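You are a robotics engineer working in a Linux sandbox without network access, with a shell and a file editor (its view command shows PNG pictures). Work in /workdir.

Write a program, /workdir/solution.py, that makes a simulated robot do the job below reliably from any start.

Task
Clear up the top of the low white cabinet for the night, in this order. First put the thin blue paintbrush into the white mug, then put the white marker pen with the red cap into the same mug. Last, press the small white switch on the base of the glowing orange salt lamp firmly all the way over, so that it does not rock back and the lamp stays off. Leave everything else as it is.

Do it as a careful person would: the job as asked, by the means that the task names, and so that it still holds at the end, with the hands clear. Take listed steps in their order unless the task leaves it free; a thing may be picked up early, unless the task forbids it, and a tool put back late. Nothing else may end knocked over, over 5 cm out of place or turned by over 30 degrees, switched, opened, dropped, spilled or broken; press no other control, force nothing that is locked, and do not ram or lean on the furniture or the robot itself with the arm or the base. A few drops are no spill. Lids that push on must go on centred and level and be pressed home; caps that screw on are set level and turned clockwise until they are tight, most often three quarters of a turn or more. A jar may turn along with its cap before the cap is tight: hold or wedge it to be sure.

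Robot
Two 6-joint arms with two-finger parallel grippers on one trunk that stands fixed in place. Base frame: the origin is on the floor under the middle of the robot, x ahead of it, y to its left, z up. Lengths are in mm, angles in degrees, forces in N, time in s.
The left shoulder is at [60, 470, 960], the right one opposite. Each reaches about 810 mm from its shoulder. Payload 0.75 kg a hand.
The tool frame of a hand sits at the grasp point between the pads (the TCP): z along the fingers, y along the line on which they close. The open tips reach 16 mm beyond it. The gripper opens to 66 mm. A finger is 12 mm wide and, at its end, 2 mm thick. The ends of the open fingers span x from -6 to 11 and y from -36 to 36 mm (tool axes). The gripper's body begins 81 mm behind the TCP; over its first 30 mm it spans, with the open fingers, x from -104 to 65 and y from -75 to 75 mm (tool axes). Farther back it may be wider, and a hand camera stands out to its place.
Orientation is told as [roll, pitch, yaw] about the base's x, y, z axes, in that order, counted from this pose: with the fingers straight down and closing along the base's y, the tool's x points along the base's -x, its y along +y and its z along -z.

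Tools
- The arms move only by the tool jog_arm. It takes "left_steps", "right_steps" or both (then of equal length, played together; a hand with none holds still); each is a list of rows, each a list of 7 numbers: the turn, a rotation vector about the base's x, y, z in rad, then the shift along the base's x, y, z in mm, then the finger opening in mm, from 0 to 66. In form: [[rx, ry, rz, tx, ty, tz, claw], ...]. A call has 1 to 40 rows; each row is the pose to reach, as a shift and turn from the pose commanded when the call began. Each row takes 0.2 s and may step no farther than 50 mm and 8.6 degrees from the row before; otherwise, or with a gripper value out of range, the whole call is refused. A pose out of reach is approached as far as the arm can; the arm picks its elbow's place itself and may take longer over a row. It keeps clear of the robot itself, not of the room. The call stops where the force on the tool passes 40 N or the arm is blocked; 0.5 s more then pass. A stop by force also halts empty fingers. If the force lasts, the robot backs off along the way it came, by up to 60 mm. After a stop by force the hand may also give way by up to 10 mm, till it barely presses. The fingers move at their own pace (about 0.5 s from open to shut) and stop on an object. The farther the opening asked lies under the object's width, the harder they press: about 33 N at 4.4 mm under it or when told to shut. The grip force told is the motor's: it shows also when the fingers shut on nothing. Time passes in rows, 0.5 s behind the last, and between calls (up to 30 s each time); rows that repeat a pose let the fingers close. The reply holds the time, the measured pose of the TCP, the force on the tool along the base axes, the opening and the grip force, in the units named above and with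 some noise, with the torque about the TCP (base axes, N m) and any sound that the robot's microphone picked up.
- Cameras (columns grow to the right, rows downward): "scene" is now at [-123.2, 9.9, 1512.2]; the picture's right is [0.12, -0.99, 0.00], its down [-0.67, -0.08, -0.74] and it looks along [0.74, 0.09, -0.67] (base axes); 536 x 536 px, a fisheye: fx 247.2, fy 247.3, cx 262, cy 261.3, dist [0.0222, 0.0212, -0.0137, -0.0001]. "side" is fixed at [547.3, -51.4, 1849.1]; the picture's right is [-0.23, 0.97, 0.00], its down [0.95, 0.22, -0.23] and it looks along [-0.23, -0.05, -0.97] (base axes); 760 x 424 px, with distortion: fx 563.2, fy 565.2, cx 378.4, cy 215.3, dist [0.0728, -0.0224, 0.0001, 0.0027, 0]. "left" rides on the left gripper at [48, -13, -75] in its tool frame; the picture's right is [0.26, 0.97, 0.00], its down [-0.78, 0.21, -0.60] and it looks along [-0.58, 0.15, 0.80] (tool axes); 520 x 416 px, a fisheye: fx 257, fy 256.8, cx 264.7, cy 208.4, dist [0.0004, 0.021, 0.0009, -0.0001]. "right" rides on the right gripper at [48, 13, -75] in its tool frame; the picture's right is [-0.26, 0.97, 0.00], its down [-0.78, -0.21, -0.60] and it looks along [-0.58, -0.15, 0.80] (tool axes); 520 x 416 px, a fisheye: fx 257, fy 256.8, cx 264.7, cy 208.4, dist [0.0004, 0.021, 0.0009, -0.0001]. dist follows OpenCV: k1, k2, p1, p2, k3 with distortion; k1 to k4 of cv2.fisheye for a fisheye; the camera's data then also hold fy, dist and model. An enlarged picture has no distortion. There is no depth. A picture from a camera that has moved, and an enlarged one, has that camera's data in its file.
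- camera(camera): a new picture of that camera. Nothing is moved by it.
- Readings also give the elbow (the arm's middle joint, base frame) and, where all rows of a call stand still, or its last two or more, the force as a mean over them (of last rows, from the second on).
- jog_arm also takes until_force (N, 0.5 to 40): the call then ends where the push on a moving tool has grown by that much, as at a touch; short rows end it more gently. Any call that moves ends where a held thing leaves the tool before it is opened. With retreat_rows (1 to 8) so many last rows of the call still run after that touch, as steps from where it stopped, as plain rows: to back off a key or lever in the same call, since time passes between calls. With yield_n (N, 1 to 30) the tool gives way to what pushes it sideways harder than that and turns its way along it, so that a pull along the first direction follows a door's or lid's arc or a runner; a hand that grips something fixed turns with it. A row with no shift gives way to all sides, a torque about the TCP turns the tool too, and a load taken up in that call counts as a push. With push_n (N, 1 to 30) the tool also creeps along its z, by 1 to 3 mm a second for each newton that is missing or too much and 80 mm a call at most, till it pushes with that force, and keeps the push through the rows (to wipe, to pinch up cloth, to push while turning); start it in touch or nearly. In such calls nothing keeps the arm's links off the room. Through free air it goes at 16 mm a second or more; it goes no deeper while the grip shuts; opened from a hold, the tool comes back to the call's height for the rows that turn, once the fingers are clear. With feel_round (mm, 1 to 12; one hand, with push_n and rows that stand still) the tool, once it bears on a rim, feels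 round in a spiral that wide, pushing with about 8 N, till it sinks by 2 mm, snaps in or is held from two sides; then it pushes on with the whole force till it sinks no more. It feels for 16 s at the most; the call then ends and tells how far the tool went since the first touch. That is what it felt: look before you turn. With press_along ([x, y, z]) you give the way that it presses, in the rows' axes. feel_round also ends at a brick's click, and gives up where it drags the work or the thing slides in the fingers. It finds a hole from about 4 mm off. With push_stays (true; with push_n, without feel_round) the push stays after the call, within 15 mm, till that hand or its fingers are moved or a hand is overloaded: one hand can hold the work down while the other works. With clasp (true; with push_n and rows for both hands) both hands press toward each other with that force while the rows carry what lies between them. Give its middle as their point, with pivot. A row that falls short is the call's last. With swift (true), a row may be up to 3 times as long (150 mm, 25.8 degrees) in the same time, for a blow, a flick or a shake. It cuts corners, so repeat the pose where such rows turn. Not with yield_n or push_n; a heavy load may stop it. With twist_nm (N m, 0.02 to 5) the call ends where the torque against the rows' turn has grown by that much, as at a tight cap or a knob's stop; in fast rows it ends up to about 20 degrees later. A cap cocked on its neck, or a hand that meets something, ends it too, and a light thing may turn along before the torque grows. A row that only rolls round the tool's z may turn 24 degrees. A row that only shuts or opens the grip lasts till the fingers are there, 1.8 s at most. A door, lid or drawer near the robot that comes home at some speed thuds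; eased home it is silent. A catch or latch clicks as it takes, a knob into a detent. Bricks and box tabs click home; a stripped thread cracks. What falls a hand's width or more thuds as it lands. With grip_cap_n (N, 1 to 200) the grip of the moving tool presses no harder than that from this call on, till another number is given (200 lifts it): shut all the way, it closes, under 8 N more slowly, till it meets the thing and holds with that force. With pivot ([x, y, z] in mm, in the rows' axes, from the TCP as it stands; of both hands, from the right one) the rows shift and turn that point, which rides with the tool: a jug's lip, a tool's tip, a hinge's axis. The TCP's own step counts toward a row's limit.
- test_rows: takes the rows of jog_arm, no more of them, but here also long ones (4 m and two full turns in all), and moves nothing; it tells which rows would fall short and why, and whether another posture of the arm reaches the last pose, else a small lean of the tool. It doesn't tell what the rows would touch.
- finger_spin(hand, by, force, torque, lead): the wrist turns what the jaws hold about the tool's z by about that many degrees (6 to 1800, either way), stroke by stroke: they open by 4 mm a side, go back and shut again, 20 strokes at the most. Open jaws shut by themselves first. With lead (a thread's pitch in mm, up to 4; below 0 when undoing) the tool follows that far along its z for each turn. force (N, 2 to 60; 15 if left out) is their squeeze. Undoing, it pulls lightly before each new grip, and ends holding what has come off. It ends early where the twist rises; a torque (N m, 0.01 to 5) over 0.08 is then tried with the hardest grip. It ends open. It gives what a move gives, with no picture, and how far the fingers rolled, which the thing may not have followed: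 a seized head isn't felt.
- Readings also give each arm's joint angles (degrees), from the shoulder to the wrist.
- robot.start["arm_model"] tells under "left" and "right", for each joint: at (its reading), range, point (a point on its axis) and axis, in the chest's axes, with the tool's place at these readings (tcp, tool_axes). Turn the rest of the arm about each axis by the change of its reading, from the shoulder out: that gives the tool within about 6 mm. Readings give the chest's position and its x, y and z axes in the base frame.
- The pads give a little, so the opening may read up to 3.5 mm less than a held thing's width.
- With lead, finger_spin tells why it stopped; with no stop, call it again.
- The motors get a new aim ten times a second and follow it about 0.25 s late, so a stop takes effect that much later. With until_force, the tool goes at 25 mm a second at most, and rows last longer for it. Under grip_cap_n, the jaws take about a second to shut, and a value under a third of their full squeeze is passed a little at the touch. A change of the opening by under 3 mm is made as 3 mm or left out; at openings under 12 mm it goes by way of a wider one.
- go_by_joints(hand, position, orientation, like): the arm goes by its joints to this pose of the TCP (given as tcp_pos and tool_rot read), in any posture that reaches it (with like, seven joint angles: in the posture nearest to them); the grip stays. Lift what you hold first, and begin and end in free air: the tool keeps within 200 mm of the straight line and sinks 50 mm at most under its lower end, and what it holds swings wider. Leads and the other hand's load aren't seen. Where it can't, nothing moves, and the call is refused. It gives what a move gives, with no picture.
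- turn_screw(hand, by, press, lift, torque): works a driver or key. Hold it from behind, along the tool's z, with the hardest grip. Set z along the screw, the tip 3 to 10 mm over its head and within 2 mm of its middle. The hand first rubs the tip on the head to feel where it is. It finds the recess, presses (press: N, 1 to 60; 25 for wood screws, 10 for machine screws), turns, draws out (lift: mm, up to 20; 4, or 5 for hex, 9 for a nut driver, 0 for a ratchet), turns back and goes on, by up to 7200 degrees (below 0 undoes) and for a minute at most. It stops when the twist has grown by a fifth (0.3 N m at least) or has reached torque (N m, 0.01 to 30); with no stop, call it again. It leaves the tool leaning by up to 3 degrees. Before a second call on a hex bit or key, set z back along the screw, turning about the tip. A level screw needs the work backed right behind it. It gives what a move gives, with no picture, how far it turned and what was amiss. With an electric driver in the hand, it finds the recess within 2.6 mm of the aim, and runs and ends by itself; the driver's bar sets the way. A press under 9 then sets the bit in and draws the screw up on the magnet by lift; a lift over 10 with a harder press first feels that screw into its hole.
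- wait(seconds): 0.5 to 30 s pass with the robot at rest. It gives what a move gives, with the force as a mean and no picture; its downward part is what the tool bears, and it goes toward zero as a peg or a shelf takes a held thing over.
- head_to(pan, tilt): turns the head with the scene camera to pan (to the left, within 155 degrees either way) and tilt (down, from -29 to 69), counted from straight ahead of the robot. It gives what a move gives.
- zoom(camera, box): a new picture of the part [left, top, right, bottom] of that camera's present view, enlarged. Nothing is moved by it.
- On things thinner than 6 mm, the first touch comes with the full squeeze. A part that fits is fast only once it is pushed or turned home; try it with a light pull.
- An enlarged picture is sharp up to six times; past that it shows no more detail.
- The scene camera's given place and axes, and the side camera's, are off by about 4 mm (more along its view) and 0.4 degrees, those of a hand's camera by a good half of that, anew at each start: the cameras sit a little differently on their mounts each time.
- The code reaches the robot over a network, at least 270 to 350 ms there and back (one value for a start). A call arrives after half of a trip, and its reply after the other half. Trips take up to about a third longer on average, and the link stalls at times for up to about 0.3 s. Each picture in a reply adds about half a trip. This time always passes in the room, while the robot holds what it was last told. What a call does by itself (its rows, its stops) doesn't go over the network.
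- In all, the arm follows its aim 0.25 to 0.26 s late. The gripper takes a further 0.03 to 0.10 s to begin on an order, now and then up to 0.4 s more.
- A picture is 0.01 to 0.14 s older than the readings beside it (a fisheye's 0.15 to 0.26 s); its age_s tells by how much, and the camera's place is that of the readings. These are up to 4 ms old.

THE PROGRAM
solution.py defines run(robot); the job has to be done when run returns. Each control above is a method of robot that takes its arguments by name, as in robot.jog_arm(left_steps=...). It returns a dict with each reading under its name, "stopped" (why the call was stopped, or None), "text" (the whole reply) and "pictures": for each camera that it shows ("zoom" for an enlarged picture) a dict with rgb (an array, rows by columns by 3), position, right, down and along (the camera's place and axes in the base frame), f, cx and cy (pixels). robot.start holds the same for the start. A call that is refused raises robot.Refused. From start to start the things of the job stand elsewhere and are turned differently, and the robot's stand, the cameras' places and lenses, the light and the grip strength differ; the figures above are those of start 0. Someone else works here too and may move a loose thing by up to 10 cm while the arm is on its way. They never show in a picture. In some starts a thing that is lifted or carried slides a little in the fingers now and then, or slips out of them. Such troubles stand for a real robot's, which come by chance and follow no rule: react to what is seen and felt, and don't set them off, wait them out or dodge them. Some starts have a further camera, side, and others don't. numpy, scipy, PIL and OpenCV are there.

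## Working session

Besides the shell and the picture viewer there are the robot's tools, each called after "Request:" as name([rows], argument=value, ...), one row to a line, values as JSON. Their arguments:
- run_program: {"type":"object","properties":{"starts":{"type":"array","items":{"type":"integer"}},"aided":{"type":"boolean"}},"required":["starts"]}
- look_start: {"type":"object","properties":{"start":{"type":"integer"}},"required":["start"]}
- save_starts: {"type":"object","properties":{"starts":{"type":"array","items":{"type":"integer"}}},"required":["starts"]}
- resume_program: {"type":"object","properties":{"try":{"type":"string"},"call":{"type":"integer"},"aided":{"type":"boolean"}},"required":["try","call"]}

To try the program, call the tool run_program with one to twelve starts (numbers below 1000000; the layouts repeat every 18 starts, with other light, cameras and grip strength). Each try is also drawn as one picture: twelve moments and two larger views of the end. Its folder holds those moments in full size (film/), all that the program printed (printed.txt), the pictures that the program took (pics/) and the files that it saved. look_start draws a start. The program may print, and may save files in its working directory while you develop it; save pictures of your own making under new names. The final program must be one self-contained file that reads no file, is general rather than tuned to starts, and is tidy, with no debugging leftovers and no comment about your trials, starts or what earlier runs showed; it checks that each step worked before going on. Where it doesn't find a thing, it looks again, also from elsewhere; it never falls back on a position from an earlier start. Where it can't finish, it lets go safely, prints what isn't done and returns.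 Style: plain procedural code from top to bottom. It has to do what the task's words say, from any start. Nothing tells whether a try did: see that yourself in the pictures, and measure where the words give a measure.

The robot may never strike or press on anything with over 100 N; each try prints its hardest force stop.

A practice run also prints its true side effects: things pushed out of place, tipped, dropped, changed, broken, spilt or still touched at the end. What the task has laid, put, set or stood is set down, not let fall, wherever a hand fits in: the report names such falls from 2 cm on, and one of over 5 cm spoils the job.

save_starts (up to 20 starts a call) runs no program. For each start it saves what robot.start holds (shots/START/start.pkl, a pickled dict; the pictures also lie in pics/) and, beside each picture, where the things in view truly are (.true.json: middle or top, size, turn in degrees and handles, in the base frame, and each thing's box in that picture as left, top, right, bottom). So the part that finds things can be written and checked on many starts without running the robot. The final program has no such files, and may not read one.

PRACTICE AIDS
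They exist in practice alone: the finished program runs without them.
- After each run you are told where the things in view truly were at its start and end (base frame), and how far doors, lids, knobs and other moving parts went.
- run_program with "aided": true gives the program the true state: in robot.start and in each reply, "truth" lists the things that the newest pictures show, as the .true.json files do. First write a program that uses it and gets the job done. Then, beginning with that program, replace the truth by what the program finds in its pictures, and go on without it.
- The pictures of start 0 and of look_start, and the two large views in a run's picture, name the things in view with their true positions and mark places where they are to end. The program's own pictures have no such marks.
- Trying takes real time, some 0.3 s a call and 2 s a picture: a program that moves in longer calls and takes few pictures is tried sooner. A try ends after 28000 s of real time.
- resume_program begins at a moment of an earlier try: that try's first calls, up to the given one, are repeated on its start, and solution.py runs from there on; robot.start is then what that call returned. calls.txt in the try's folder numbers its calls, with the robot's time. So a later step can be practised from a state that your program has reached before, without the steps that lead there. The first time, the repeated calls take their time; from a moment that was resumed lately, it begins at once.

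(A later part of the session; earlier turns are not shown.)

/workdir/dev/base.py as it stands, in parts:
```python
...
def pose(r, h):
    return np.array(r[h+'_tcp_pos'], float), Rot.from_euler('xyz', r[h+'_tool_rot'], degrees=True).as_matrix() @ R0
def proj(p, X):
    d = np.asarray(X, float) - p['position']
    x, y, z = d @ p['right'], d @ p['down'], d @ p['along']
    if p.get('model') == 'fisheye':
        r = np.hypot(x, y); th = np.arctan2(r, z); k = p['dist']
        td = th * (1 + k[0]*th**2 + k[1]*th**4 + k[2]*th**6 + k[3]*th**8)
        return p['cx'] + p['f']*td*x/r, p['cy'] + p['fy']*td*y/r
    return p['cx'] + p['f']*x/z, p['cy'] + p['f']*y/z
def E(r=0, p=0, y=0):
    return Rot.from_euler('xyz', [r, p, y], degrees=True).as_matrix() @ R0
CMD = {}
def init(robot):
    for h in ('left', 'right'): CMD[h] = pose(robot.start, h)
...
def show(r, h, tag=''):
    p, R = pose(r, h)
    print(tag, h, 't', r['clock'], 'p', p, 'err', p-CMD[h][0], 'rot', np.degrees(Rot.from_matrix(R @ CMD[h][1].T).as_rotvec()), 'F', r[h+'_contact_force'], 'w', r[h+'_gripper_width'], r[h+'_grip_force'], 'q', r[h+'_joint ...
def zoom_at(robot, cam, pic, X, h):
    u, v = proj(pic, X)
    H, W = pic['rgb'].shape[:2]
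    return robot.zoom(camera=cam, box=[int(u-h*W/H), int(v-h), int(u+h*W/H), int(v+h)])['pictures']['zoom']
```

```bash
cd /workdir; grep -v '^\(left_\|right_\|chest\|head\)' runs/003_start0/printed.txt | head -32; ls runs/003_start0/pics | grep png; cat > dev/mont.py <<'EOF'
import sys,cv2,numpy as np,os
def mont(fs,out,cols,h=420):
    ims=[]
    for f in fs:
        i=cv2.imread(f) if isinstance(f,str) else f
        i=cv2.resize(i,(int(i.shape[1]*h/i.shape[0]),h),interpolation=cv2.INTER_AREA if i.shape[0]>h else cv2.INTER_LINEAR)
        if isinstance(f,str): cv2.putText(i,os.path.basename(f)[:-4],(4,14),0,0.5,(0,255,0),1)
        ims.append(i)
    rows=[np.hstack(ims[k:k+cols]) for k in range(0,len(ims),cols)]
    W=max(r.shape[1] for r in rows)
    cv2.imwrite(out,np.vstack([np.pad(r,((0,0),(0,W-r.shape[1]),(0,0))) for r in rows]))
if __name__=='__main__':
    mont(sys.argv[4:],sys.argv[1],int(sys.argv[2]),int(sys.argv[3]))
EOF
python3 dev/mont.py v/a.png 3 440 $(ls runs/003_start0/pics/*.png | grep -v 000_)
```

```text
go left t 3.3 p [ 221.8  448.4 1088. ] err [ 1.8 -1.6  8. ] rot [-0.6  0.1  0. ] F [10.0, -1.3, 5.6] w 66.0 0.2 q [6.8, -36.8, 0.0, 116.9, 0.6, 100.0, 6.9] 
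go right t 6.5 p [ 221.8 -449.2 1084. ] err [1.8 0.8 4. ] rot [0.6 0.  0.1] F [9.7, 1.9, 5.5] w 66.0 0.1 q [6.6, -37.1, 0.0, 117.8, 0.6, 99.2, 6.6] 
go left t 12.2 p [394.6 256.  905.9] err [-5.4  6.   5.9] rot [-0.5  0.1  0.2] F [-11.8, 8.1, 0.5] w 66.0 0.1 q [32.4, 13.4, 0.0, 102.8, 0.5, 63.6, 32.3] 
wait left t 14.0 p [395.9 254.2 905.3] err [-4.1  4.2  5.3] rot [-0.5 -0.   0.2] F [-10.0, 8.3, 0.8] w 66.0 0.2 q [32.5, 13.7, 0.0, 102.4, 0.5, 63.6, 32.4] 
wait left t 15.8 p [396.3 253.9 905.5] err [-3.7  3.9  5.5] rot [-0.6 -0.1  0.2] F [-9.0, 6.2, 0.9] w 66.0 0.1 q [32.5, 13.8, 0.0, 102.3, 0.5, 63.6, 32.4] 
wait left t 17.6 p [396.9 253.4 905.5] err [-3.1  3.4  5.5] rot [-0.6 -0.1  0.2] F [-6.6, 6.0, 0.9] w 66.0 0.1 q [32.5, 13.8, 0.0, 102.3, 0.5, 63.6, 32.4] 
wait left t 19.4 p [397.1 253.2 905.6] err [-2.9  3.2  5.6] rot [-0.6 -0.1  0.1] F [-5.7, 4.6, 1.1] w 66.0 0.0 q [32.5, 13.8, 0.0, 102.2, 0.5, 63.5, 32.4] 
wait left t 21.2 p [397.2 253.  905.6] err [-2.8  3.   5.6] rot [-0.6 -0.2  0.1] F [-6.2, 4.4, 2.4] w 66.0 0.0 q [32.5, 13.9, 0.0, 102.2, 0.5, 63.5, 32.4] 
wait left t 23.0 p [397.2 252.9 905.4] err [-2.8  2.9  5.4] rot [-0.6 -0.2  0.1] F [-5.1, 3.7, 1.7] w 66.0 0.0 q [32.6, 13.9, 0.0, 102.2, 0.5, 63.5, 32.4] 
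go left t 25.5 p [401.1 252.4 789.6] err [1.1 2.4 9.6] rot [-0.9 -0.5  0.1] F [1.6, -2.6, 6.0] w 40.0 0.0 q [32.3, 26.8, 0.0, 108.0, 0.8, 44.2, 31.8] 
wait left t 27.3 p [400.7 252.6 788.1] err [0.7 2.6 8.1] rot [-0.9 -0.5  0.1] F [1.0, -1.8, 6.1] w 40.0 0.2 q [32.3, 27.0, 0.0, 108.1, 0.8, 44.0, 31.7] 
wait left t 29.1 p [400.4 252.9 787.7] err [0.4 2.9 7.7] rot [-0.9 -0.4  0.1] F [0.7, -0.4, 5.2] w 40.0 0.0 q [32.2, 27.0, 0.0, 108.2, 0.8, 44.0, 31.7] 
wait left t 30.9 p [400.2 253.3 787.1] err [0.2 3.3 7.1] rot [-0.9 -0.4  0.1] F [-0.4, -0.7, 4.7] w 40.0 0.0 q [32.2, 27.1, 0.0, 108.2, 0.8, 44.0, 31.7] 
go left t 34.3 p [399.9 251.8 757. ] err [-0.1  1.8 22. ] rot [-0.9 -0.4 -0. ] F [-0.8, 1.6, 2.4] w 39.6 0.0 q [32.4, 31.3, 0.0, 108.3, 0.8, 39.6, 31.8] stopped in row 13 (left hand): the force on the tool changed by as much as was asked; the commanded pose now lies on the row's line, as far along as the tool got
clock: 34.3
left joints allow a turn about the tool's z of: [200.0, -140.0]
stopped in row 13 (left hand): the force on the tool changed by as much as was asked; the commanded pose now lies on the row's line, as far along as the tool got
wait left t 36.1 p [399.9 251.9 757. ] err [-0.1  1.9 22. ] rot [-0.8 -0.5 -0.1] F [-1.0, 1.9, 1.4] w 39.8 0.0 q [32.5, 31.3, 0.0, 108.3, 0.8, 39.6, 31.8] 
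wait left t 37.9 p [399.9 251.9 757.1] err [-0.1  1.9 22.1] rot [-0.8 -0.5 -0.1] F [0.1, 1.6, 0.9] w 39.8 0.1 q [32.5, 31.3, 0.0, 108.3, 0.7, 39.6, 31.8] 
wait left t 39.6 p [399.9 251.9 757.1] err [-0.1  1.9 22.1] rot [-0.8 -0.5 -0.1] F [-0.3, 1.5, 0.9] w 39.8 0.0 q [32.5, 31.3, 0.0, 108.3, 0.7, 39.6, 31.8] 
go left t 41.5 p [395.1 256.2 775. ] err [ -4.8   4.4 -12. ] rot [ 0.6  1.4 -0.1] F [-0.8, 2.4, -9.4] w 40.0 0.0 q [32.5, 29.0, 0.0, 107.8, 0.3, 44.7, 32.1] 
wait left t 43.3 p [395.4 255.7 776.1] err [ -4.5   3.9 -10.9] rot [ 0.6  1.3 -0.1] F [0.3, 0.3, -9.0] w 40.0 0.1 q [32.5, 28.9, 0.0, 107.7, 0.3, 44.9, 32.1] 
wait left t 45.1 p [396.  255.2 776.9] err [ -3.9   3.4 -10.1] rot [ 0.6  1.3 -0.1] F [1.1, -0.6, -10.1] w 40.0 0.0 q [32.5, 28.8, 0.0, 107.6, 0.3, 44.9, 32.1] 
go left t 46.5 p [402.2 251.2 769.2] err [ 2.3 -0.6  7.2] rot [-0.6 -0.5 -0.1] F [-1.6, 0.4, 4.9] w 40.0 0.0 q [32.5, 29.9, 0.0, 107.6, 0.3, 41.8, 32.1] 
go left t 47.9 p [402.3 251.2 765.8] err [ 2.4 -0.6  6.8] rot [-0.6 -0.6 -0.1] F [-0.7, 0.2, 5.2] w 40.0 0.0 q [32.5, 30.4, 0.0, 107.6, 0.3, 41.2, 32.1] 
go left t 49.3 p [402.3 251.  764. ] err [ 2.4 -0.8  7. ] rot [-0.6 -0.5 -0.1] F [-0.8, 0.8, 6.0] w 40.0 0.0 q [32.5, 30.6, 0.0, 107.7, 0.3, 41.0, 32.1] 
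go left t 50.7 p [402.2 251.1 761.2] err [ 2.3 -0.7  6.2] rot [-0.5 -0.5 -0.1] F [-2.2, 2.7, 6.0] w 40.0 0.0 q [32.5, 31.1, 0.0, 107.7, 0.3, 40.6, 32.1] 
go left t 52.1 p [401.8 251.2 759.2] err [ 1.9 -0.6  6.2] rot [-0.5 -0.5 -0.1] F [-2.0, 1.7, 6.4] w 40.0 0.1 q [32.5, 31.3, 0.0, 107.7, 0.3, 40.4, 32.1] 
go left t 53.6 p [401.9 251.1 757. ] err [ 2.  -0.7  6. ] rot [-0.5 -0.5 -0.1] F [-2.0, 2.4, 8.3] w 39.8 0.1 q [32.5, 31.6, 0.0, 107.7, 0.3, 40.0, 32.2] 
go left t 55.1 p [401.9 251.  756.9] err [ 2.  -0.8  7.9] rot [-0.6 -0.5 -0.1] F [-4.1, 3.6, 13.9] w 39.6 0.0 q [32.5, 31.7, 0.0, 107.7, 0.3, 40.0, 32.2] 
go left t 56.5 p [402.  250.8 756.8] err [ 2.1 -1.   9.8] rot [-0.6 -0.6 -0.1] F [-3.5, 2.5, 18.7] w 39.2 0.0 q [32.5, 31.7, 0.0, 107.7, 0.3, 39.9, 32.1] 
go left t 57.9 p [402.1 250.7 756.7] err [ 2.2 -1.1 11.7] rot [-0.6 -0.6 -0.1] F [-7.9, 7.2, 21.3] w 39.2 0.0 q [32.6, 31.7, 0.0, 107.7, 0.3, 39.9, 32.1] 
000_left.png
000_right.png
000_scene.png
000_side.png
005_scene.png
006_zoom.png
007_zoom.png
017_zoom.png
018_zoom.png
030_left.png
031_zoom.png
062_left.png
066_zoom.png
067_zoom.png
070_zoom.png
071_zoom.png
```

View /workdir/v/a.png

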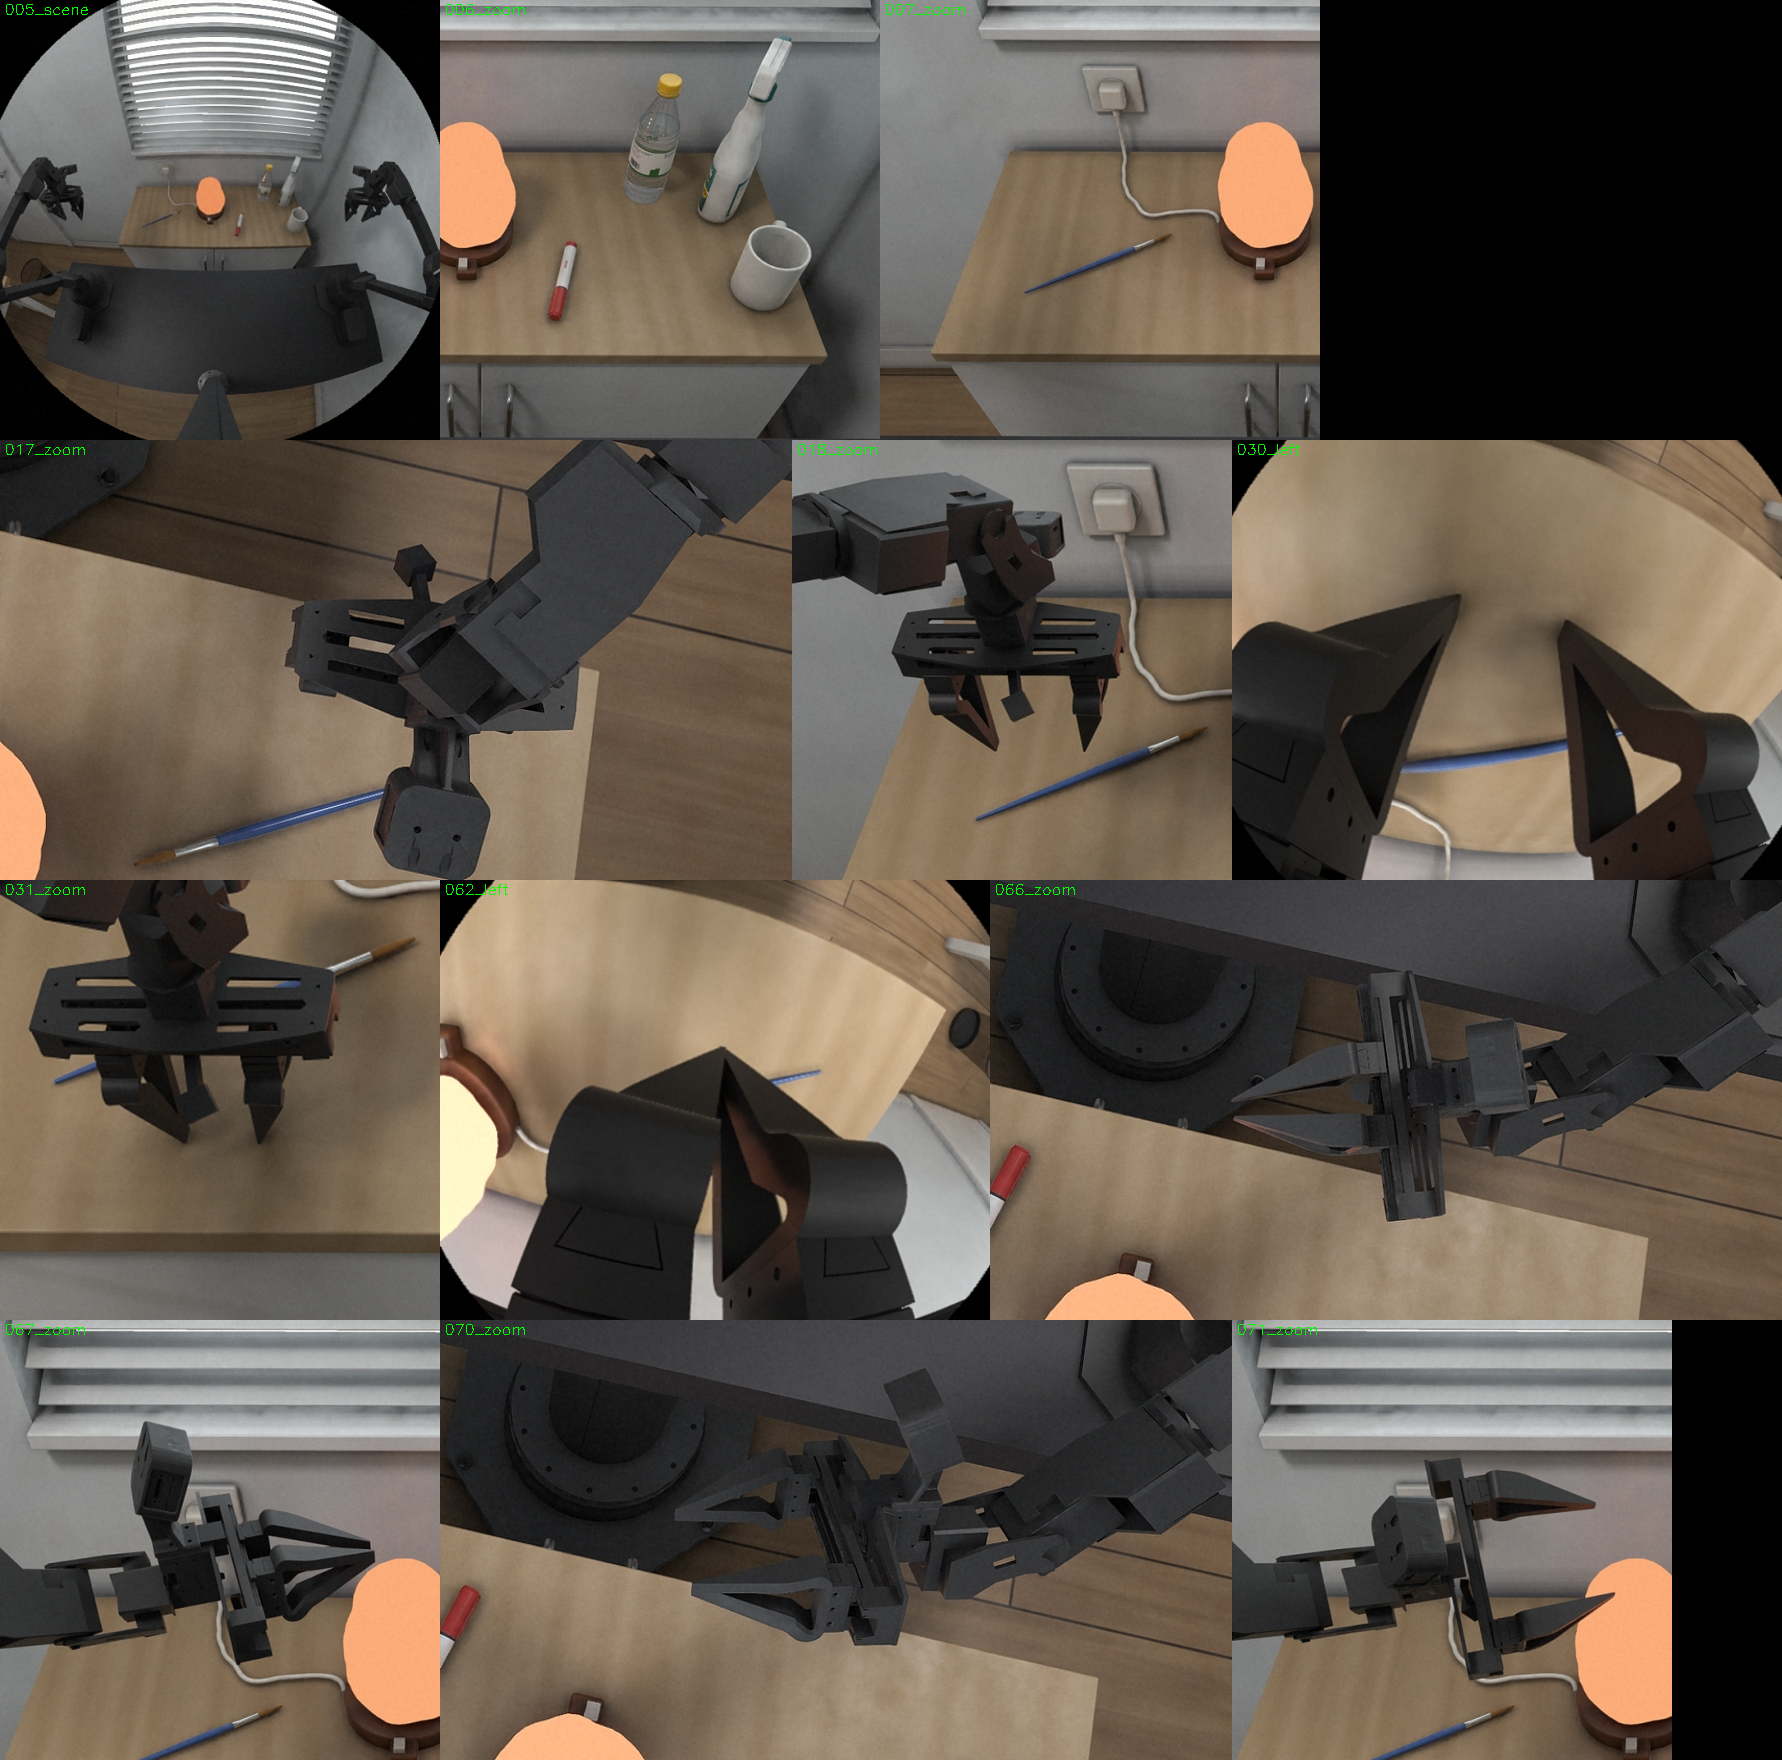

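```bash
cd /workdir; cat > dev/kin.py <<'EOF'
UPPER, FORE, HAND, BEND = 306.0, 300.0, 199.7, 11.3
SIGN = {'left': -1, 'right': 1}
LOW = np.array([-175, -104, 2, -175, -105, -175.]); HIGH = np.array([175, 70, 178, 175, 126, 175.])
def rz(a):
    a = np.radians(a); c, s, o = np.cos(a), np.sin(a), np.zeros_like(a)
    return np.stack([c, -s, o, s, c, o, o, o, o+1], -1).reshape(np.shape(a)+(3, 3))
def ry(a):
    a = np.radians(a); c, s, o = np.cos(a), np.sin(a), np.zeros_like(a)
    return np.stack([c, o, s, o, o+1, o, -s, o, c], -1).reshape(np.shape(a)+(3, 3))
def shoulder(h): return np.array([60, -470*SIGN[h], 960.])
def fk(h, q):
    q = np.asarray(q, float); s = SIGN[h]
    A = rz(s*q[..., 0]); elbow = shoulder(h) + UPPER*(A @ ry(q[..., 1]+BEND))[..., 2]
    F = A @ ry(q[..., 1]+q[..., 2]); wrist = elbow + FORE*F[..., 2]
    R = F @ rz(s*q[..., 3]) @ ry(q[..., 4]) @ rz(s*q[..., 5])
    return wrist + HAND*R[..., 2], R, elbow, wrist
def ik(h, p, R, flip=False):
    s = SIGN[h]; w = p - HAND*R[..., 2] - shoulder(h)
    r = np.hypot(w[..., 0], w[..., 1]); d = np.hypot(r, w[..., 2])
    lean = np.degrees(np.arctan2(r, w[..., 2]) - np.arccos(np.clip((UPPER**2+d*d-FORE**2)/(2*UPPER*d), -1, 1)))
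    bend = np.degrees(np.arccos(np.clip((d*d-UPPER**2-FORE**2)/(2*UPPER*FORE), -1, 1)))
    az = np.degrees(np.arctan2(w[..., 1], w[..., 0]))
    M = np.swapaxes(rz(az) @ ry(lean+bend), -1, -2) @ R
    g = -1 if flip else 1
    a = np.degrees(np.arctan2(g*M[..., 1, 2], g*M[..., 0, 2])); b = g*np.degrees(np.arccos(np.clip(M[..., 2, 2], -1, 1))); c = np.degrees(np.arctan2(g*M[..., 2, 1], -g*M[..., 2, 0]))
    return np.stack([s*az, lean-BEND, bend+BEND, s*a, b, s*c], -1)
def joints(r, h): return np.delete(r[h+'_joint angles'], 2)
def goq(robot, h, q1, claw=66, qs={}):
    q0 = qs.get(h, joints(robot.start, h))
    n = int(np.ceil(np.abs(q1-q0).sum()/6)) + 1
    P, R, _, _ = fk(h, np.linspace(q0, q1, n+1)[1:])
    for k in range(0, n, 40):
        p0, Ra = CMD[h]
        rows = [[*Rot.from_matrix(R[i] @ Ra.T).as_rotvec(), *(P[i]-p0), claw] for i in range(k, min(n, k+40))]
        r = robot.jog_arm(**{h+'_steps': [[float(v) for v in w] for w in rows]})
        CMD[h] = (P[min(n, k+40)-1], R[min(n, k+40)-1])
    qs[h] = q1
    print('want', q1); show(r, h, 'goq')
    return r
EOF
cat > dev/e2.py <<'EOF'
def unit(v): return np.asarray(v, float)/np.linalg.norm(v)
def run(robot):
    init(robot)
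    log = []
    goq(robot, 'right', ik('right', np.array([220, -450, 1080.]), E()))
    robot.head_to(pan=20, tilt=40)
    sc = robot.camera(camera='scene')['pictures']['scene']
    C = np.array([250, 130, 1150.]); v = unit(C - sc['position'])
    z = unit(np.cross(v, [0, 0, 1]))
    for name, R in (('x', np.column_stack([v, np.cross(z, v), z])), ('y', np.column_stack([np.cross(v, z), v, z]))):
        p = C + 60*z
        for fl in (False, True):
            print(name, ik('left', p, R, fl))
        q = ik('left', p, R, True)
        r = goq(robot, 'left', q, claw=20)
        log.append((name, pose(r, 'left'), zoom_at(robot, 'scene', sc, C, 75)))
    goq(robot, 'left', ik('left', np.array([300, 250, 1050.]), E()))
    for h, p, R in (('left', [380, 200, 950], E()), ('left', [430, 250, 850], E(0, -30, -30)), ('left', [430, 250, 850], E(0, 0, 60)), ('left', [480, 300, 820], E(0, 0, -120)),
                    ('left', [300, 250, 1050], E()), ('left', [220, 450, 1080], E()), ('right', [330, -200, 1000], E()), ('right', [400, -150, 860], E(0, -30, 30)), ('right', [420, -150, 830], E(0, 0, -30))):
        r = goq(robot, h, ik(h, np.array(p, float), R))
        log.append((h, pose(r, h), robot.camera(camera=h)['pictures'][h]))
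    pickle.dump(log, open('log.pkl', 'wb'))
EOF
cat dev/base.py dev/kin.py dev/e2.py > solution.py; python3 -c "
exec(open('solution.py').read())
for s in (0,2,9):
  d=pickle.load(open(f'shots/{s}/start.pkl','rb'))
  for h in SIGN:
    p,R,e,w=fk(h,joints(d,h)); print(p,d[h+'_tcp_pos'],e,d[h+'_elbow'],ik(h,*pose(d,h)),joints(d,h))
"
```

```text
[ 340.4   97.9 1020.5] [340.4, 98.2, 1020.9] [ 161.4  335.5 1215.5] [160.8, 336.0, 1215.9] [53.  22.  67.1  0.  91.6 52.9] [53.  22.1 67.   0.  91.6 52.9]
[ 265.  -117.  1094.3] [265.0, -117.8, 1094.3] [ 117.2 -371.3 1243.9] [116.9, -372.0, 1244.0] [ 59.8  10.5  70.   -0.1 100.1  59.8] [ 59.9  10.6  69.8  -0.1 100.1  59.7]
[ 330.5  712.3 1009.8] [330.5, 712.1, 1009.5] [ 115.6  519.7 1256.8] [114.9, 519.0, 1256.9] [-41.8   2.7  96.4  -0.   83.  -41.8] [-41.8   2.8  96.3  -0.1  83.1 -41.8]
[ 365.6 -202.4 1021.4] [365.8, -202.8, 1021.4] [ 142.5 -397.8 1245.7] [142.0, -398.1, 1246.1] [41.2  9.7 85.  -0.  86.  41.1] [41.2  9.7 85.   0.  86.  41. ]
[ 318.4  155.4 1047.7] [318.2, 156.0, 1047.4] [ 129.3  385.6 1245.9] [128.9, 386.0, 1246.0] [50.6  9.5 80.3 -0.  90.8 50.5] [50.6  9.6 80.1  0.  90.9 50.4]
[ 275.1  -91.4 1087.5] [274.9, -91.5, 1088.0] [ 131.2 -344.7 1229.9] [131.1, -345.0, 1229.9] [ 60.4  16.7  62.3   0.  101.9  60.3] [ 60.4  16.8  62.2   0.  101.9  60.3]
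```

Request:
run_program(starts=[0], aided=true)

```text
start 0: the program ran to its end; ended at 90 s after 29 calls; force stops 1, the hardest at 40 N; side effects: none; picture: runs/004_start0/film.png
truly, at the start (base frame, mm): art brush middle [488.0, 260.0, 745.0], turned -61.0 degrees; mug middle [460.0, -401.0, 787.0], turned -22.0 degrees; marker pen middle [454.0, -117.0, 749.0], turned 166.0 degrees; lamp switch middle [470.0, 25.0, 764.0], slid to 5.0 (shut -5.0, open 5.0); salt lamp middle [539.0, 20.0, 840.0], turned 90.0 degrees; salt lamp cord middle [643.0, 209.0, 755.0]; lid middle [640.0, -260.0, 950.0], turned 90.0 degrees; salt lamp plug middle [738.0, 260.0, 860.0], turned -90.0 degrees
truly, at the end (base frame, mm): art brush middle [488.0, 260.0, 745.0], turned -61.0 degrees; mug middle [460.0, -401.0, 787.0], turned -22.0 degrees; marker pen middle [454.0, -117.0, 749.0], turned 166.0 degrees; lamp switch middle [470.0, 25.0, 764.0], slid to 5.0 (shut -5.0, open 5.0); salt lamp middle [539.0, 20.0, 840.0], turned 90.0 degrees; water bottle middle [640.0, -260.0, 846.0], turned 90.0 degrees; lid middle [640.0, -260.0, 950.0], turned 90.0 degrees; spray bottle middle [620.0, -380.0, 875.0], turned 150.0 degrees; spray bottle trigger middle [652.0, -398.0, 965.0], turned to -0.0 degrees (shut 0.0, open 20.0); salt lamp cord middle [643.0, 209.0, 755.0]
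truly, parts that move: lamp switch slides from -5 (shut) to 5 (open) mm: 5 at the start, 5 to 5 on the way, 5 at the end; spray bottle trigger turns from 0 (shut) to 20 (open) degrees: -0 at the start, -0 to -0 on the way, -0 at the end
.0, 110.6, 13.8, 3.0, -38.2] 
y [ 53.1 -15.2 127.8 133.7  31.1 -94.9]
y [ 53.1 -15.2 127.8 -46.3 -31.1  85.1]
want [ 53.1 -15.2 127.8 -46.3 -31.1  85.1]
goq left t 24.8 p [ 366.6   64.4 1121.7] err [101.1  -7.6 -28.3] rot [ 17.6  31.4 -12.2] F [-11.7, 6.7, -4.4] w 19.8 0.1 q [34.7, 6.2, 0.0, 95.0, 72.0, 56.9, -16.9] 
want [42.5 -6.4 99.3 -0.  87.1 42.5]
goq left t 35.8 p [ 402.   241.6 1025. ] err [102.   -8.4 -25. ] rot [ 8.1 26.4 25.9] F [-11.7, 5.9, -4.2] w 66.0 0.1 q [28.4, 27.9, 0.0, 61.2, 12.2, 115.7, 57.6] 
want [40.2 14.1 92.6 -0.  73.2 40.2]
goq left t 38.4 p [480.7 193.6 923. ] err [100.7  -6.4 -27. ] rot [ 8.2 26.6 25.8] F [-25.6, 13.7, -6.1] w 66.0 0.2 q [28.9, 59.2, 0.0, 23.6, 13.3, 121.9, 59.7] 
want [ 31.   12.5 123.8  -2.   13.7   2.8]
goq left t 44.6 p [524.6 243.4 804. ] err [ 94.6  -6.6 -46. ] rot [ 9.4 28.3 26.4] F [21.0, -11.5, -6.0] w 66.0 0.2 q [26.4, 43.1, 0.0, 73.6, -1.1, 63.2, 23.6] 
want [30.7 24.  98.3 -0.  57.7 90.7]
goq left t 51.9 p [524.9 244.1 803.8] err [ 94.9  -5.9 -46.2] rot [-17.1  22.3  25.9] F [25.4, -7.0, -6.8] w 66.0 0.2 q [16.3, 51.3, 0.0, 62.5, 26.1, 79.1, 94.8] 
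want [ 22.   30.6  93.4  -0.   56.  -98. ]
goq left t 55.1 p [544.4 252.7 835.8] err [ 64.4 -47.3  15.8] rot [ 34.6  15.9 161.6] F [-18.1, 6.6, -0.3] w 66.0 0.0 q [18.5, 67.4, 0.0, 23.7, 16.1, 110.0, 66.8] stopped in row 11 (left hand): the force on the tool passed its limit at 40 N (the readings are from after the stop); the commanded pose is now the measured one
want [42.5 -6.4 99.3 -0.  87.1 42.5]
goq left t 64.4 p [ 406.7  198.4 1031.7] err [106.7 -51.6 -18.3] rot [-21.6  21.3 143.1] F [14.9, -10.3, 2.7] w 66.0 0.0 q [33.2, 2.7, 0.0, 95.3, 12.2, 62.2, 174.8] 
want [  7.1 -37.5 118.9  -0.   98.7   7.1]
goq left t 70.4 p [ 328.8  398.8 1070.7] err [108.8 -51.2  -9.3] rot [-22.7  22.2 143.3] F [13.7, -1.8, 4.0] w 66.0 0.0 q [0.0, -24.5, 0.0, 115.4, 21.4, 77.9, 143.5] 
want [45.   5.2 95.2  0.  79.7 45. ]
goq right t 77.2 p [ 327.6 -204.4 1002.7] err [-2.4 -4.4  2.7] rot [ 0.4  0.7 -0.3] F [-10.1, -10.5, -3.3] w 66.0 0.2 q [44.4, 4.4, 0.0, 95.6, 0.8, 80.2, 44.4] 
want [ 46.8  16.8 114.2 -23.1  21.6  36.3]
goq right t 83.0 p [ 400.8 -152.1  866.6] err [ 0.8 -2.1  6.6] rot [0.7 0.7 0.1] F [2.8, 2.1, 6.3] w 66.0 0.1 q [46.0, 15.9, 0.0, 114.0, -18.8, 22.2, 31.8] 
want [41.6 34.3 84.4  0.  61.2 71.6]
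goq right t 89.6 p [ 416.9 -153.5  831. ] err [-3.1 -3.5  1. ] rot [ 0.2 -0.3  0.2] F [-13.5, -11.9, 1.2] w 66.0 0.1 q [41.6, 33.3, 0.0, 86.0, -0.1, 60.3, 71.4]
```

```bash
cd /workdir; head -12 runs/004_start0/printed.txt; cat runs/004_start0/calls.txt | head -12; ls runs/004_start0 runs/004_start0/pics | grep -v json;  python3 dev/mont.py v/a.png 3 536 $(ls runs/004_start0/pics/*zoom.png)
```

```text
want [  7.1 -37.5 118.9   0.   98.7   7.1]
goq right t 7.9 p [ 222.9 -450.  1086. ] err [2.9 0.  6. ] rot [ 0.9  0.1 -0.1] F [9.8, 2.3, 5.1] w 66.0 0.0 q [5.9, -36.7, 0.0, 117.2, 0.9, 99.6, 6.2] 
x [ 53.1 -15.2 127.8 133.7  31.1 175.1]
x [ 53.1 -15.2 127.8 -46.3 -31.1  -4.9]
want [ 53.1 -15.2 127.8 -46.3 -31.1  -4.9]
goq left t 20.1 p [ 370.3   60.  1110.5] err [104.8 -12.  -39.5] rot [ 7.6 28.9 25. ] F [10.9, -12.3, 1.4] w 19.8 0.0 q [52.6, -3.9, 0.0, 110.6, 13.8, 3.0, -38.2] 
y [ 53.1 -15.2 127.8 133.7  31.1 -94.9]
y [ 53.1 -15.2 127.8 -46.3 -31.1  85.1]
want [ 53.1 -15.2 127.8 -46.3 -31.1  85.1]
goq left t 24.8 p [ 366.6   64.4 1121.7] err [101.1  -7.6 -28.3] rot [ 17.6  31.4 -12.2] F [-11.7, 6.7, -4.4] w 19.8 0.1 q [34.7, 6.2, 0.0, 95.0, 72.0, 56.9, -16.9] 
want [42.5 -6.4 99.3 -0.  87.1 42.5]
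goq left t 35.8 p [ 402.   241.6 1025. ] err [102.   -8.4 -25. ] rot [ 8.1 26.4 25.9] F [-11.7, 5.9, -4.2] w 66.0 0.1 q [28.4, 27.9, 0.0, 61.2, 12.2, 115.7, 57.6] 
1 7.9 s jog_arm
2 9.4 s head_to
3 9.7 s camera
4 18.8 s jog_arm
5 20.1 s jog_arm
6 20.4 s zoom
7 24.8 s jog_arm
8 25.1 s zoom
9 34.2 s jog_arm
10 35.8 s jog_arm
11 38.4 s jog_arm
12 38.7 s camera
runs/004_start0:
calls.txt
film
film.png
log.pkl
pics
printed.txt
solution.py

runs/004_start0/pics:
000_left.png
000_right.png
000_scene.png
000_side.png
004_scene.png
008_zoom.png
011_zoom.png
016_left.png
019_left.png
022_left.png
024_left.png
028_left.png
031_left.png
034_right.png
037_right.png
040_right.png
```

View /workdir/v/a.png

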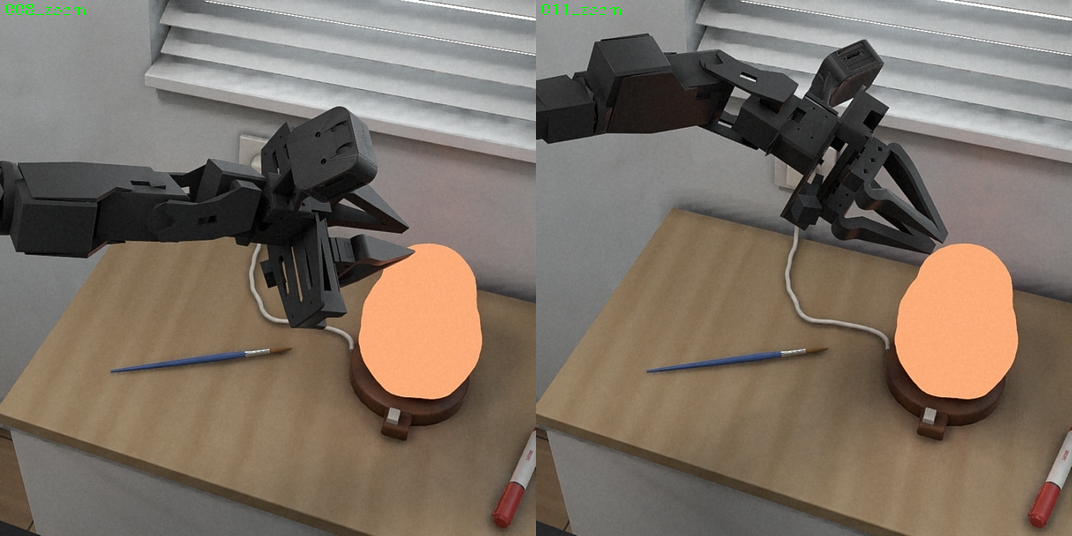

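```bash
cd /workdir; python3 - <<'EOF'
s=open('dev/kin.py').read()
s=s[:s.index('def goq')]+'''
QS={}
def extra(r): return [l for l in r['text'].split('\\n') if not l.startswith(('left_','right_','chest','head','clock','left joints','right joints'))]
def goq(robot, h, q1, claw=66):
    q0 = QS.get(h, joints(robot.start, h))
    n = int(np.ceil(np.abs(q1-q0).sum()/7)) + 1
    P, R, _, _ = fk(h, np.linspace(q0, q1, n+1)[1:])
    for k in range(0, n, 40):
        p0, Ra = CMD[h]
        rows = [[*Rot.from_matrix(R[i] @ Ra.T).as_rotvec(), *(P[i]-p0), claw] for i in range(k, min(n, k+40))]
        rows = [[float(v) for v in w] for w in rows]
        print('test', robot.test_rows(**{h+'_steps': rows})['text'])
        r = robot.jog_arm(**{h+'_steps': rows})
        CMD[h] = (P[min(n, k+40)-1], R[min(n, k+40)-1])
        print(extra(r))
        if np.linalg.norm(pose(r,h)[0]-CMD[h][0])>25:
            show(r,h,'LOST'); CMD[h]=pose(r,h); QS[h]=joints(r,h); return r
    QS[h] = q1
    print('want', q1); show(r, h, 'goq')
    return r
'''
open('dev/kin.py','w').write(s)
s=open('dev/e2.py').read()
s=s.replace("q = ik('left', p, R, True)\n","q = ik('left', p, R, False)\n        if name=='x': goq(robot,'left',ik('left',p,R,True))\n        if name=='x': R=R@np.diag([-1.,-1,1]); q=ik('left',p,R,False)\n")
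open('dev/e2.py','w').write(s)
EOF
cat dev/base.py dev/kin.py dev/e2.py > solution.py
```

```text
(no output)
```

Request:
run_program(starts=[0], aided=true)

```text
start 0: the program ran to its end; ended at 99 s after 43 calls; force stops 0; side effects: none; picture: runs/005_start0/film.png
truly, at the start (base frame, mm): art brush middle [488.0, 260.0, 745.0], turned -61.0 degrees; mug middle [460.0, -401.0, 787.0], turned -22.0 degrees; marker pen middle [454.0, -117.0, 749.0], turned 166.0 degrees; lamp switch middle [470.0, 25.0, 764.0], slid to 5.0 (shut -5.0, open 5.0); salt lamp middle [539.0, 20.0, 840.0], turned 90.0 degrees; salt lamp cord middle [643.0, 209.0, 755.0]; lid middle [640.0, -260.0, 950.0], turned 90.0 degrees; salt lamp plug middle [738.0, 260.0, 860.0], turned -90.0 degrees
truly, at the end (base frame, mm): art brush middle [488.0, 260.0, 745.0], turned -61.0 degrees; mug middle [460.0, -401.0, 787.0], turned -22.0 degrees; marker pen middle [454.0, -117.0, 749.0], turned 166.0 degrees; lamp switch middle [470.0, 25.0, 764.0], slid to 5.0 (shut -5.0, open 5.0); salt lamp middle [539.0, 20.0, 840.0], turned 90.0 degrees; water bottle middle [640.0, -260.0, 846.0], turned 90.0 degrees; lid middle [640.0, -260.0, 950.0], turned 90.0 degrees; spray bottle middle [620.0, -380.0, 875.0], turned 150.0 degrees; spray bottle trigger middle [652.0, -398.0, 965.0], turned to -0.0 degrees (shut 0.0, open 20.0); salt lamp cord middle [643.0, 209.0, 755.0]
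truly, parts that move: lamp switch slides from -5 (shut) to 5 (open) mm: 5 at the start, 5 to 5 on the way, 5 at the end; spray bottle trigger turns from 0 (shut) to 20 (open) degrees: -0 at the start, -0 to -0 on the way, -0 at the end
-15.2 127.8 133.7  31.1 -95. ]
goq left t 29.5 p [ 264.    73.  1162.1] err [-1.5  1.  12.1] rot [-0.2  0.6  2.2] F [2.3, -6.6, 5.6] w 19.8 0.1 q [54.9, -16.8, 0.0, 126.8, 136.4, 26.6, -95.8] 
test every row is in reach
[]
test every row is in reach
[]
want [42.5 -6.4 99.3 -0.  87.1 42.5]
goq left t 43.2 p [ 293.   253.9 1066. ] err [-7.   3.9 16. ] rot [ 0.9 -1.9 -0.3] F [-8.6, 8.2, -7.8] w 66.0 0.2 q [44.1, -8.3, 0.0, 98.3, -2.0, 89.3, 43.8] 
test every row is in reach
[]
want [40.2 14.1 92.6 -0.  73.2 40.2]
goq left t 46.0 p [370.4 205.4 966.3] err [-9.6  5.4 16.3] rot [ 1.4 -1.5  0.1] F [-12.2, 8.9, -2.1] w 66.0 0.0 q [41.4, 11.3, 0.0, 93.5, -2.0, 75.1, 42.0] 
test every row is in reach
[]
want [ 31.   12.5 123.8  -2.   13.7   2.8]
goq left t 51.9 p [422.9 254.6 854.4] err [-7.1  4.6  4.4] rot [ 0.5 -0.5  0.4] F [11.7, -8.6, -7.2] w 66.0 0.1 q [31.4, 10.7, 0.0, 125.5, -6.1, 13.8, 7.1] 
test every row is in reach
[]
want [30.7 24.  98.3 -0.  57.7 90.7]
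goq left t 58.6 p [422.5 255.  865.4] err [-7.5  5.  15.4] rot [ 2.9 -0.2 -0.3] F [-13.5, 8.0, 0.4] w 66.0 0.1 q [31.9, 21.9, 0.0, 98.4, -2.8, 61.2, 92.9] 
test every row is in reach
[]
want [ 22.   30.6  93.4  -0.   56.  -98. ]
goq left t 66.6 p [471.8 304.4 835.1] err [-8.2  4.4 15.1] rot [-2.2  1.4  0.4] F [-15.0, 4.7, 1.1] w 66.0 0.1 q [20.7, 28.0, 0.0, 94.8, 3.0, 57.8, -100.5] 
test every row is in reach
[]
want [42.5 -6.4 99.3 -0.  87.1 42.5]
goq left t 75.1 p [ 298.2  251.8 1058.3] err [-1.8  1.8  8.3] rot [ 1.7 -1.3 -0.1] F [11.5, -7.9, 2.5] w 66.0 0.2 q [43.8, -6.7, 0.0, 98.0, -2.1, 89.0, 43.7] 
test every row is in reach
[]
want [  7.1 -37.5 118.9  -0.   98.7   7.1]
goq left t 80.7 p [ 220.4  451.8 1096.9] err [ 0.4  1.8 16.9] rot [ 0.8 -1.9  0. ] F [9.8, -2.7, 6.7] w 66.0 0.1 q [7.8, -38.0, 0.0, 115.9, -1.1, 100.4, 7.5] 
test every row is in reach
[]
want [45.   5.2 95.2  0.  79.7 45. ]
goq right t 87.2 p [ 326.5 -203.9 1002.5] err [-3.5 -3.9  2.5] rot [ 0.3  0.2 -0.1] F [-9.4, -10.3, -4.9] w 66.0 0.1 q [44.7, 4.2, 0.0, 95.9, 0.4, 79.9, 44.7] 
test every row is in reach
[]
want [ 46.8  16.8 114.2 -23.1  21.6  36.3]
goq right t 92.5 p [ 400.3 -152.9  866.5] err [ 0.3 -2.9  6.5] rot [0.6 0.3 0. ] F [1.8, 2.3, 6.5] w 66.0 0.1 q [46.2, 15.7, 0.0, 114.4, -20.3, 22.0, 33.3] 
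test every row is in reach
[]
want [41.6 34.3 84.4  0.  61.2 71.6]
goq right t 98.7 p [ 416.2 -152.8  833. ] err [-3.8 -2.8  3. ] rot [-0.1 -0.6  0.5] F [-12.7, -11.3, 1.0] w 66.0 0.2 q [41.9, 33.1, 0.0, 86.1, -0.5, 60.5, 71.6]
```

```bash
cd /workdir; head -22 runs/005_start0/printed.txt; cat > dev/ov.py <<'EOF'
exec(open('dev/base.py').read())
import sys; sys.path.insert(0,'dev')
from mont import mont
log=pickle.load(open('runs/005_start0/log.pkl','rb'))
ims=[]
def rod(c,yaw,L): 
    d=np.array([np.cos(np.radians(yaw)),np.sin(np.radians(yaw)),0]); return [np.array(c)+d*t for t in np.linspace(-L/2,L/2,8)]
pts=rod([488,260,745],-61,225)+rod([454,-117,749],166,135)+[[470,25,767],[640,-260,956],[738,260,860]]+[[443+37*np.cos(a),-394+37*np.sin(a),835] for a in np.arange(0,6.28,.5)]
for name,(p,R),pic in log:
    im=cv2.cvtColor(pic['rgb'],cv2.COLOR_RGB2BGR)
    if name in 'xy':
        im=cv2.resize(cv2.convertScaleAbs(im,alpha=2),None,fx=1.7,fy=1.7)
        for a in range(-120,121,20):
            for z in range(-220,41,20):
                X=p+R@(np.array([0,a,z]) if name=='x' else np.array([a,0,z]))
                u,v=proj(pic,X); cv2.circle(im,(int(u*1.7),int(v*1.7)),2,(0,0,255) if a==0 or z==0 else (0,255,0),-1)
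        cv2.imwrite(f'v/g{name}.png',im); continue
    for X in pts:
        u,v=proj(pic,X); cv2.circle(im,(int(u),int(v)),2,(0,255,0),-1)
    for X in ([-6,33,16],[11,33,16],[-6,-33,16],[11,-33,16]):
        u,v=proj(pic,p+R@X); cv2.circle(im,(int(u),int(v)),2,(0,0,255),-1)
    ims.append(im)
mont(ims,'v/a.png',3,416)
mont(['v/gx.png','v/gy.png'],'v/b.png',2,900)
EOF
python3 dev/ov.py
```

```text
test every row is in reach
[]
want [  7.1 -37.5 118.9   0.   98.7   7.1]
goq right t 7.2 p [ 222.9 -451.1 1085.2] err [ 2.9 -1.1  5.2] rot [ 0.7  0.2 -0. ] F [9.7, 2.2, 5.0] w 66.0 0.0 q [5.8, -36.7, 0.0, 117.3, 0.7, 99.5, 5.9] 
x [ 53.1 -15.2 127.8 133.7  31.1 175. ]
x [ 53.1 -15.2 127.8 -46.3 -31.1  -5. ]
test left hand would fall short: row 36, 37, 38, 39, 40 (row 36: the arm can't take that pose from this posture; short by 4.0 mm and 2.0 degrees; another posture of the arm reaches the last pose)
["left hand out of reach, approached as far as the arm can: row 36 (row 36: the arm can't take that pose from this posture; short by 4.0 mm and 2.0 degrees)"]
LOST left t 17.6 p [ 371.5   59.9 1109.8] err [ 34.5  -3.  -24.2] rot [ 3.4 11.9  8.6] F [10.9, -13.1, 0.0] w 66.0 0.1 q [52.5, -3.8, 0.0, 110.4, 14.3, 3.2, -38.5] 
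test every row is in reach
[]
want [ 53.1 -15.2 127.8 133.7  31.1  -5. ]
goq left t 25.1 p [ 264.8   70.9 1154.9] err [-0.7 -1.1  4.9] rot [4.2 1.5 1.4] F [7.9, -13.5, 3.2] w 19.8 0.1 q [54.5, -16.7, 0.0, 125.0, 124.2, 23.3, 5.4] 
y [ 53.1 -15.2 127.8 133.7  31.1 -95. ]
y [ 53.1 -15.2 127.8 -46.3 -31.1  85. ]
test every row is in reach
[]
want [ 53.1 -15.2 127.8 133.7  31.1 -95. ]
goq left t 29.5 p [ 264.    73.  1162.1] err [-1.5  1.  12.1] rot [-0.2  0.6  2.2] F [2.3, -6.6, 5.6] w 19.8 0.1 q [54.9, -16.8, 0.0, 126.8, 136.4, 26.6, -95.8] 
test every row is in reach
[]
test every row is in reach
```

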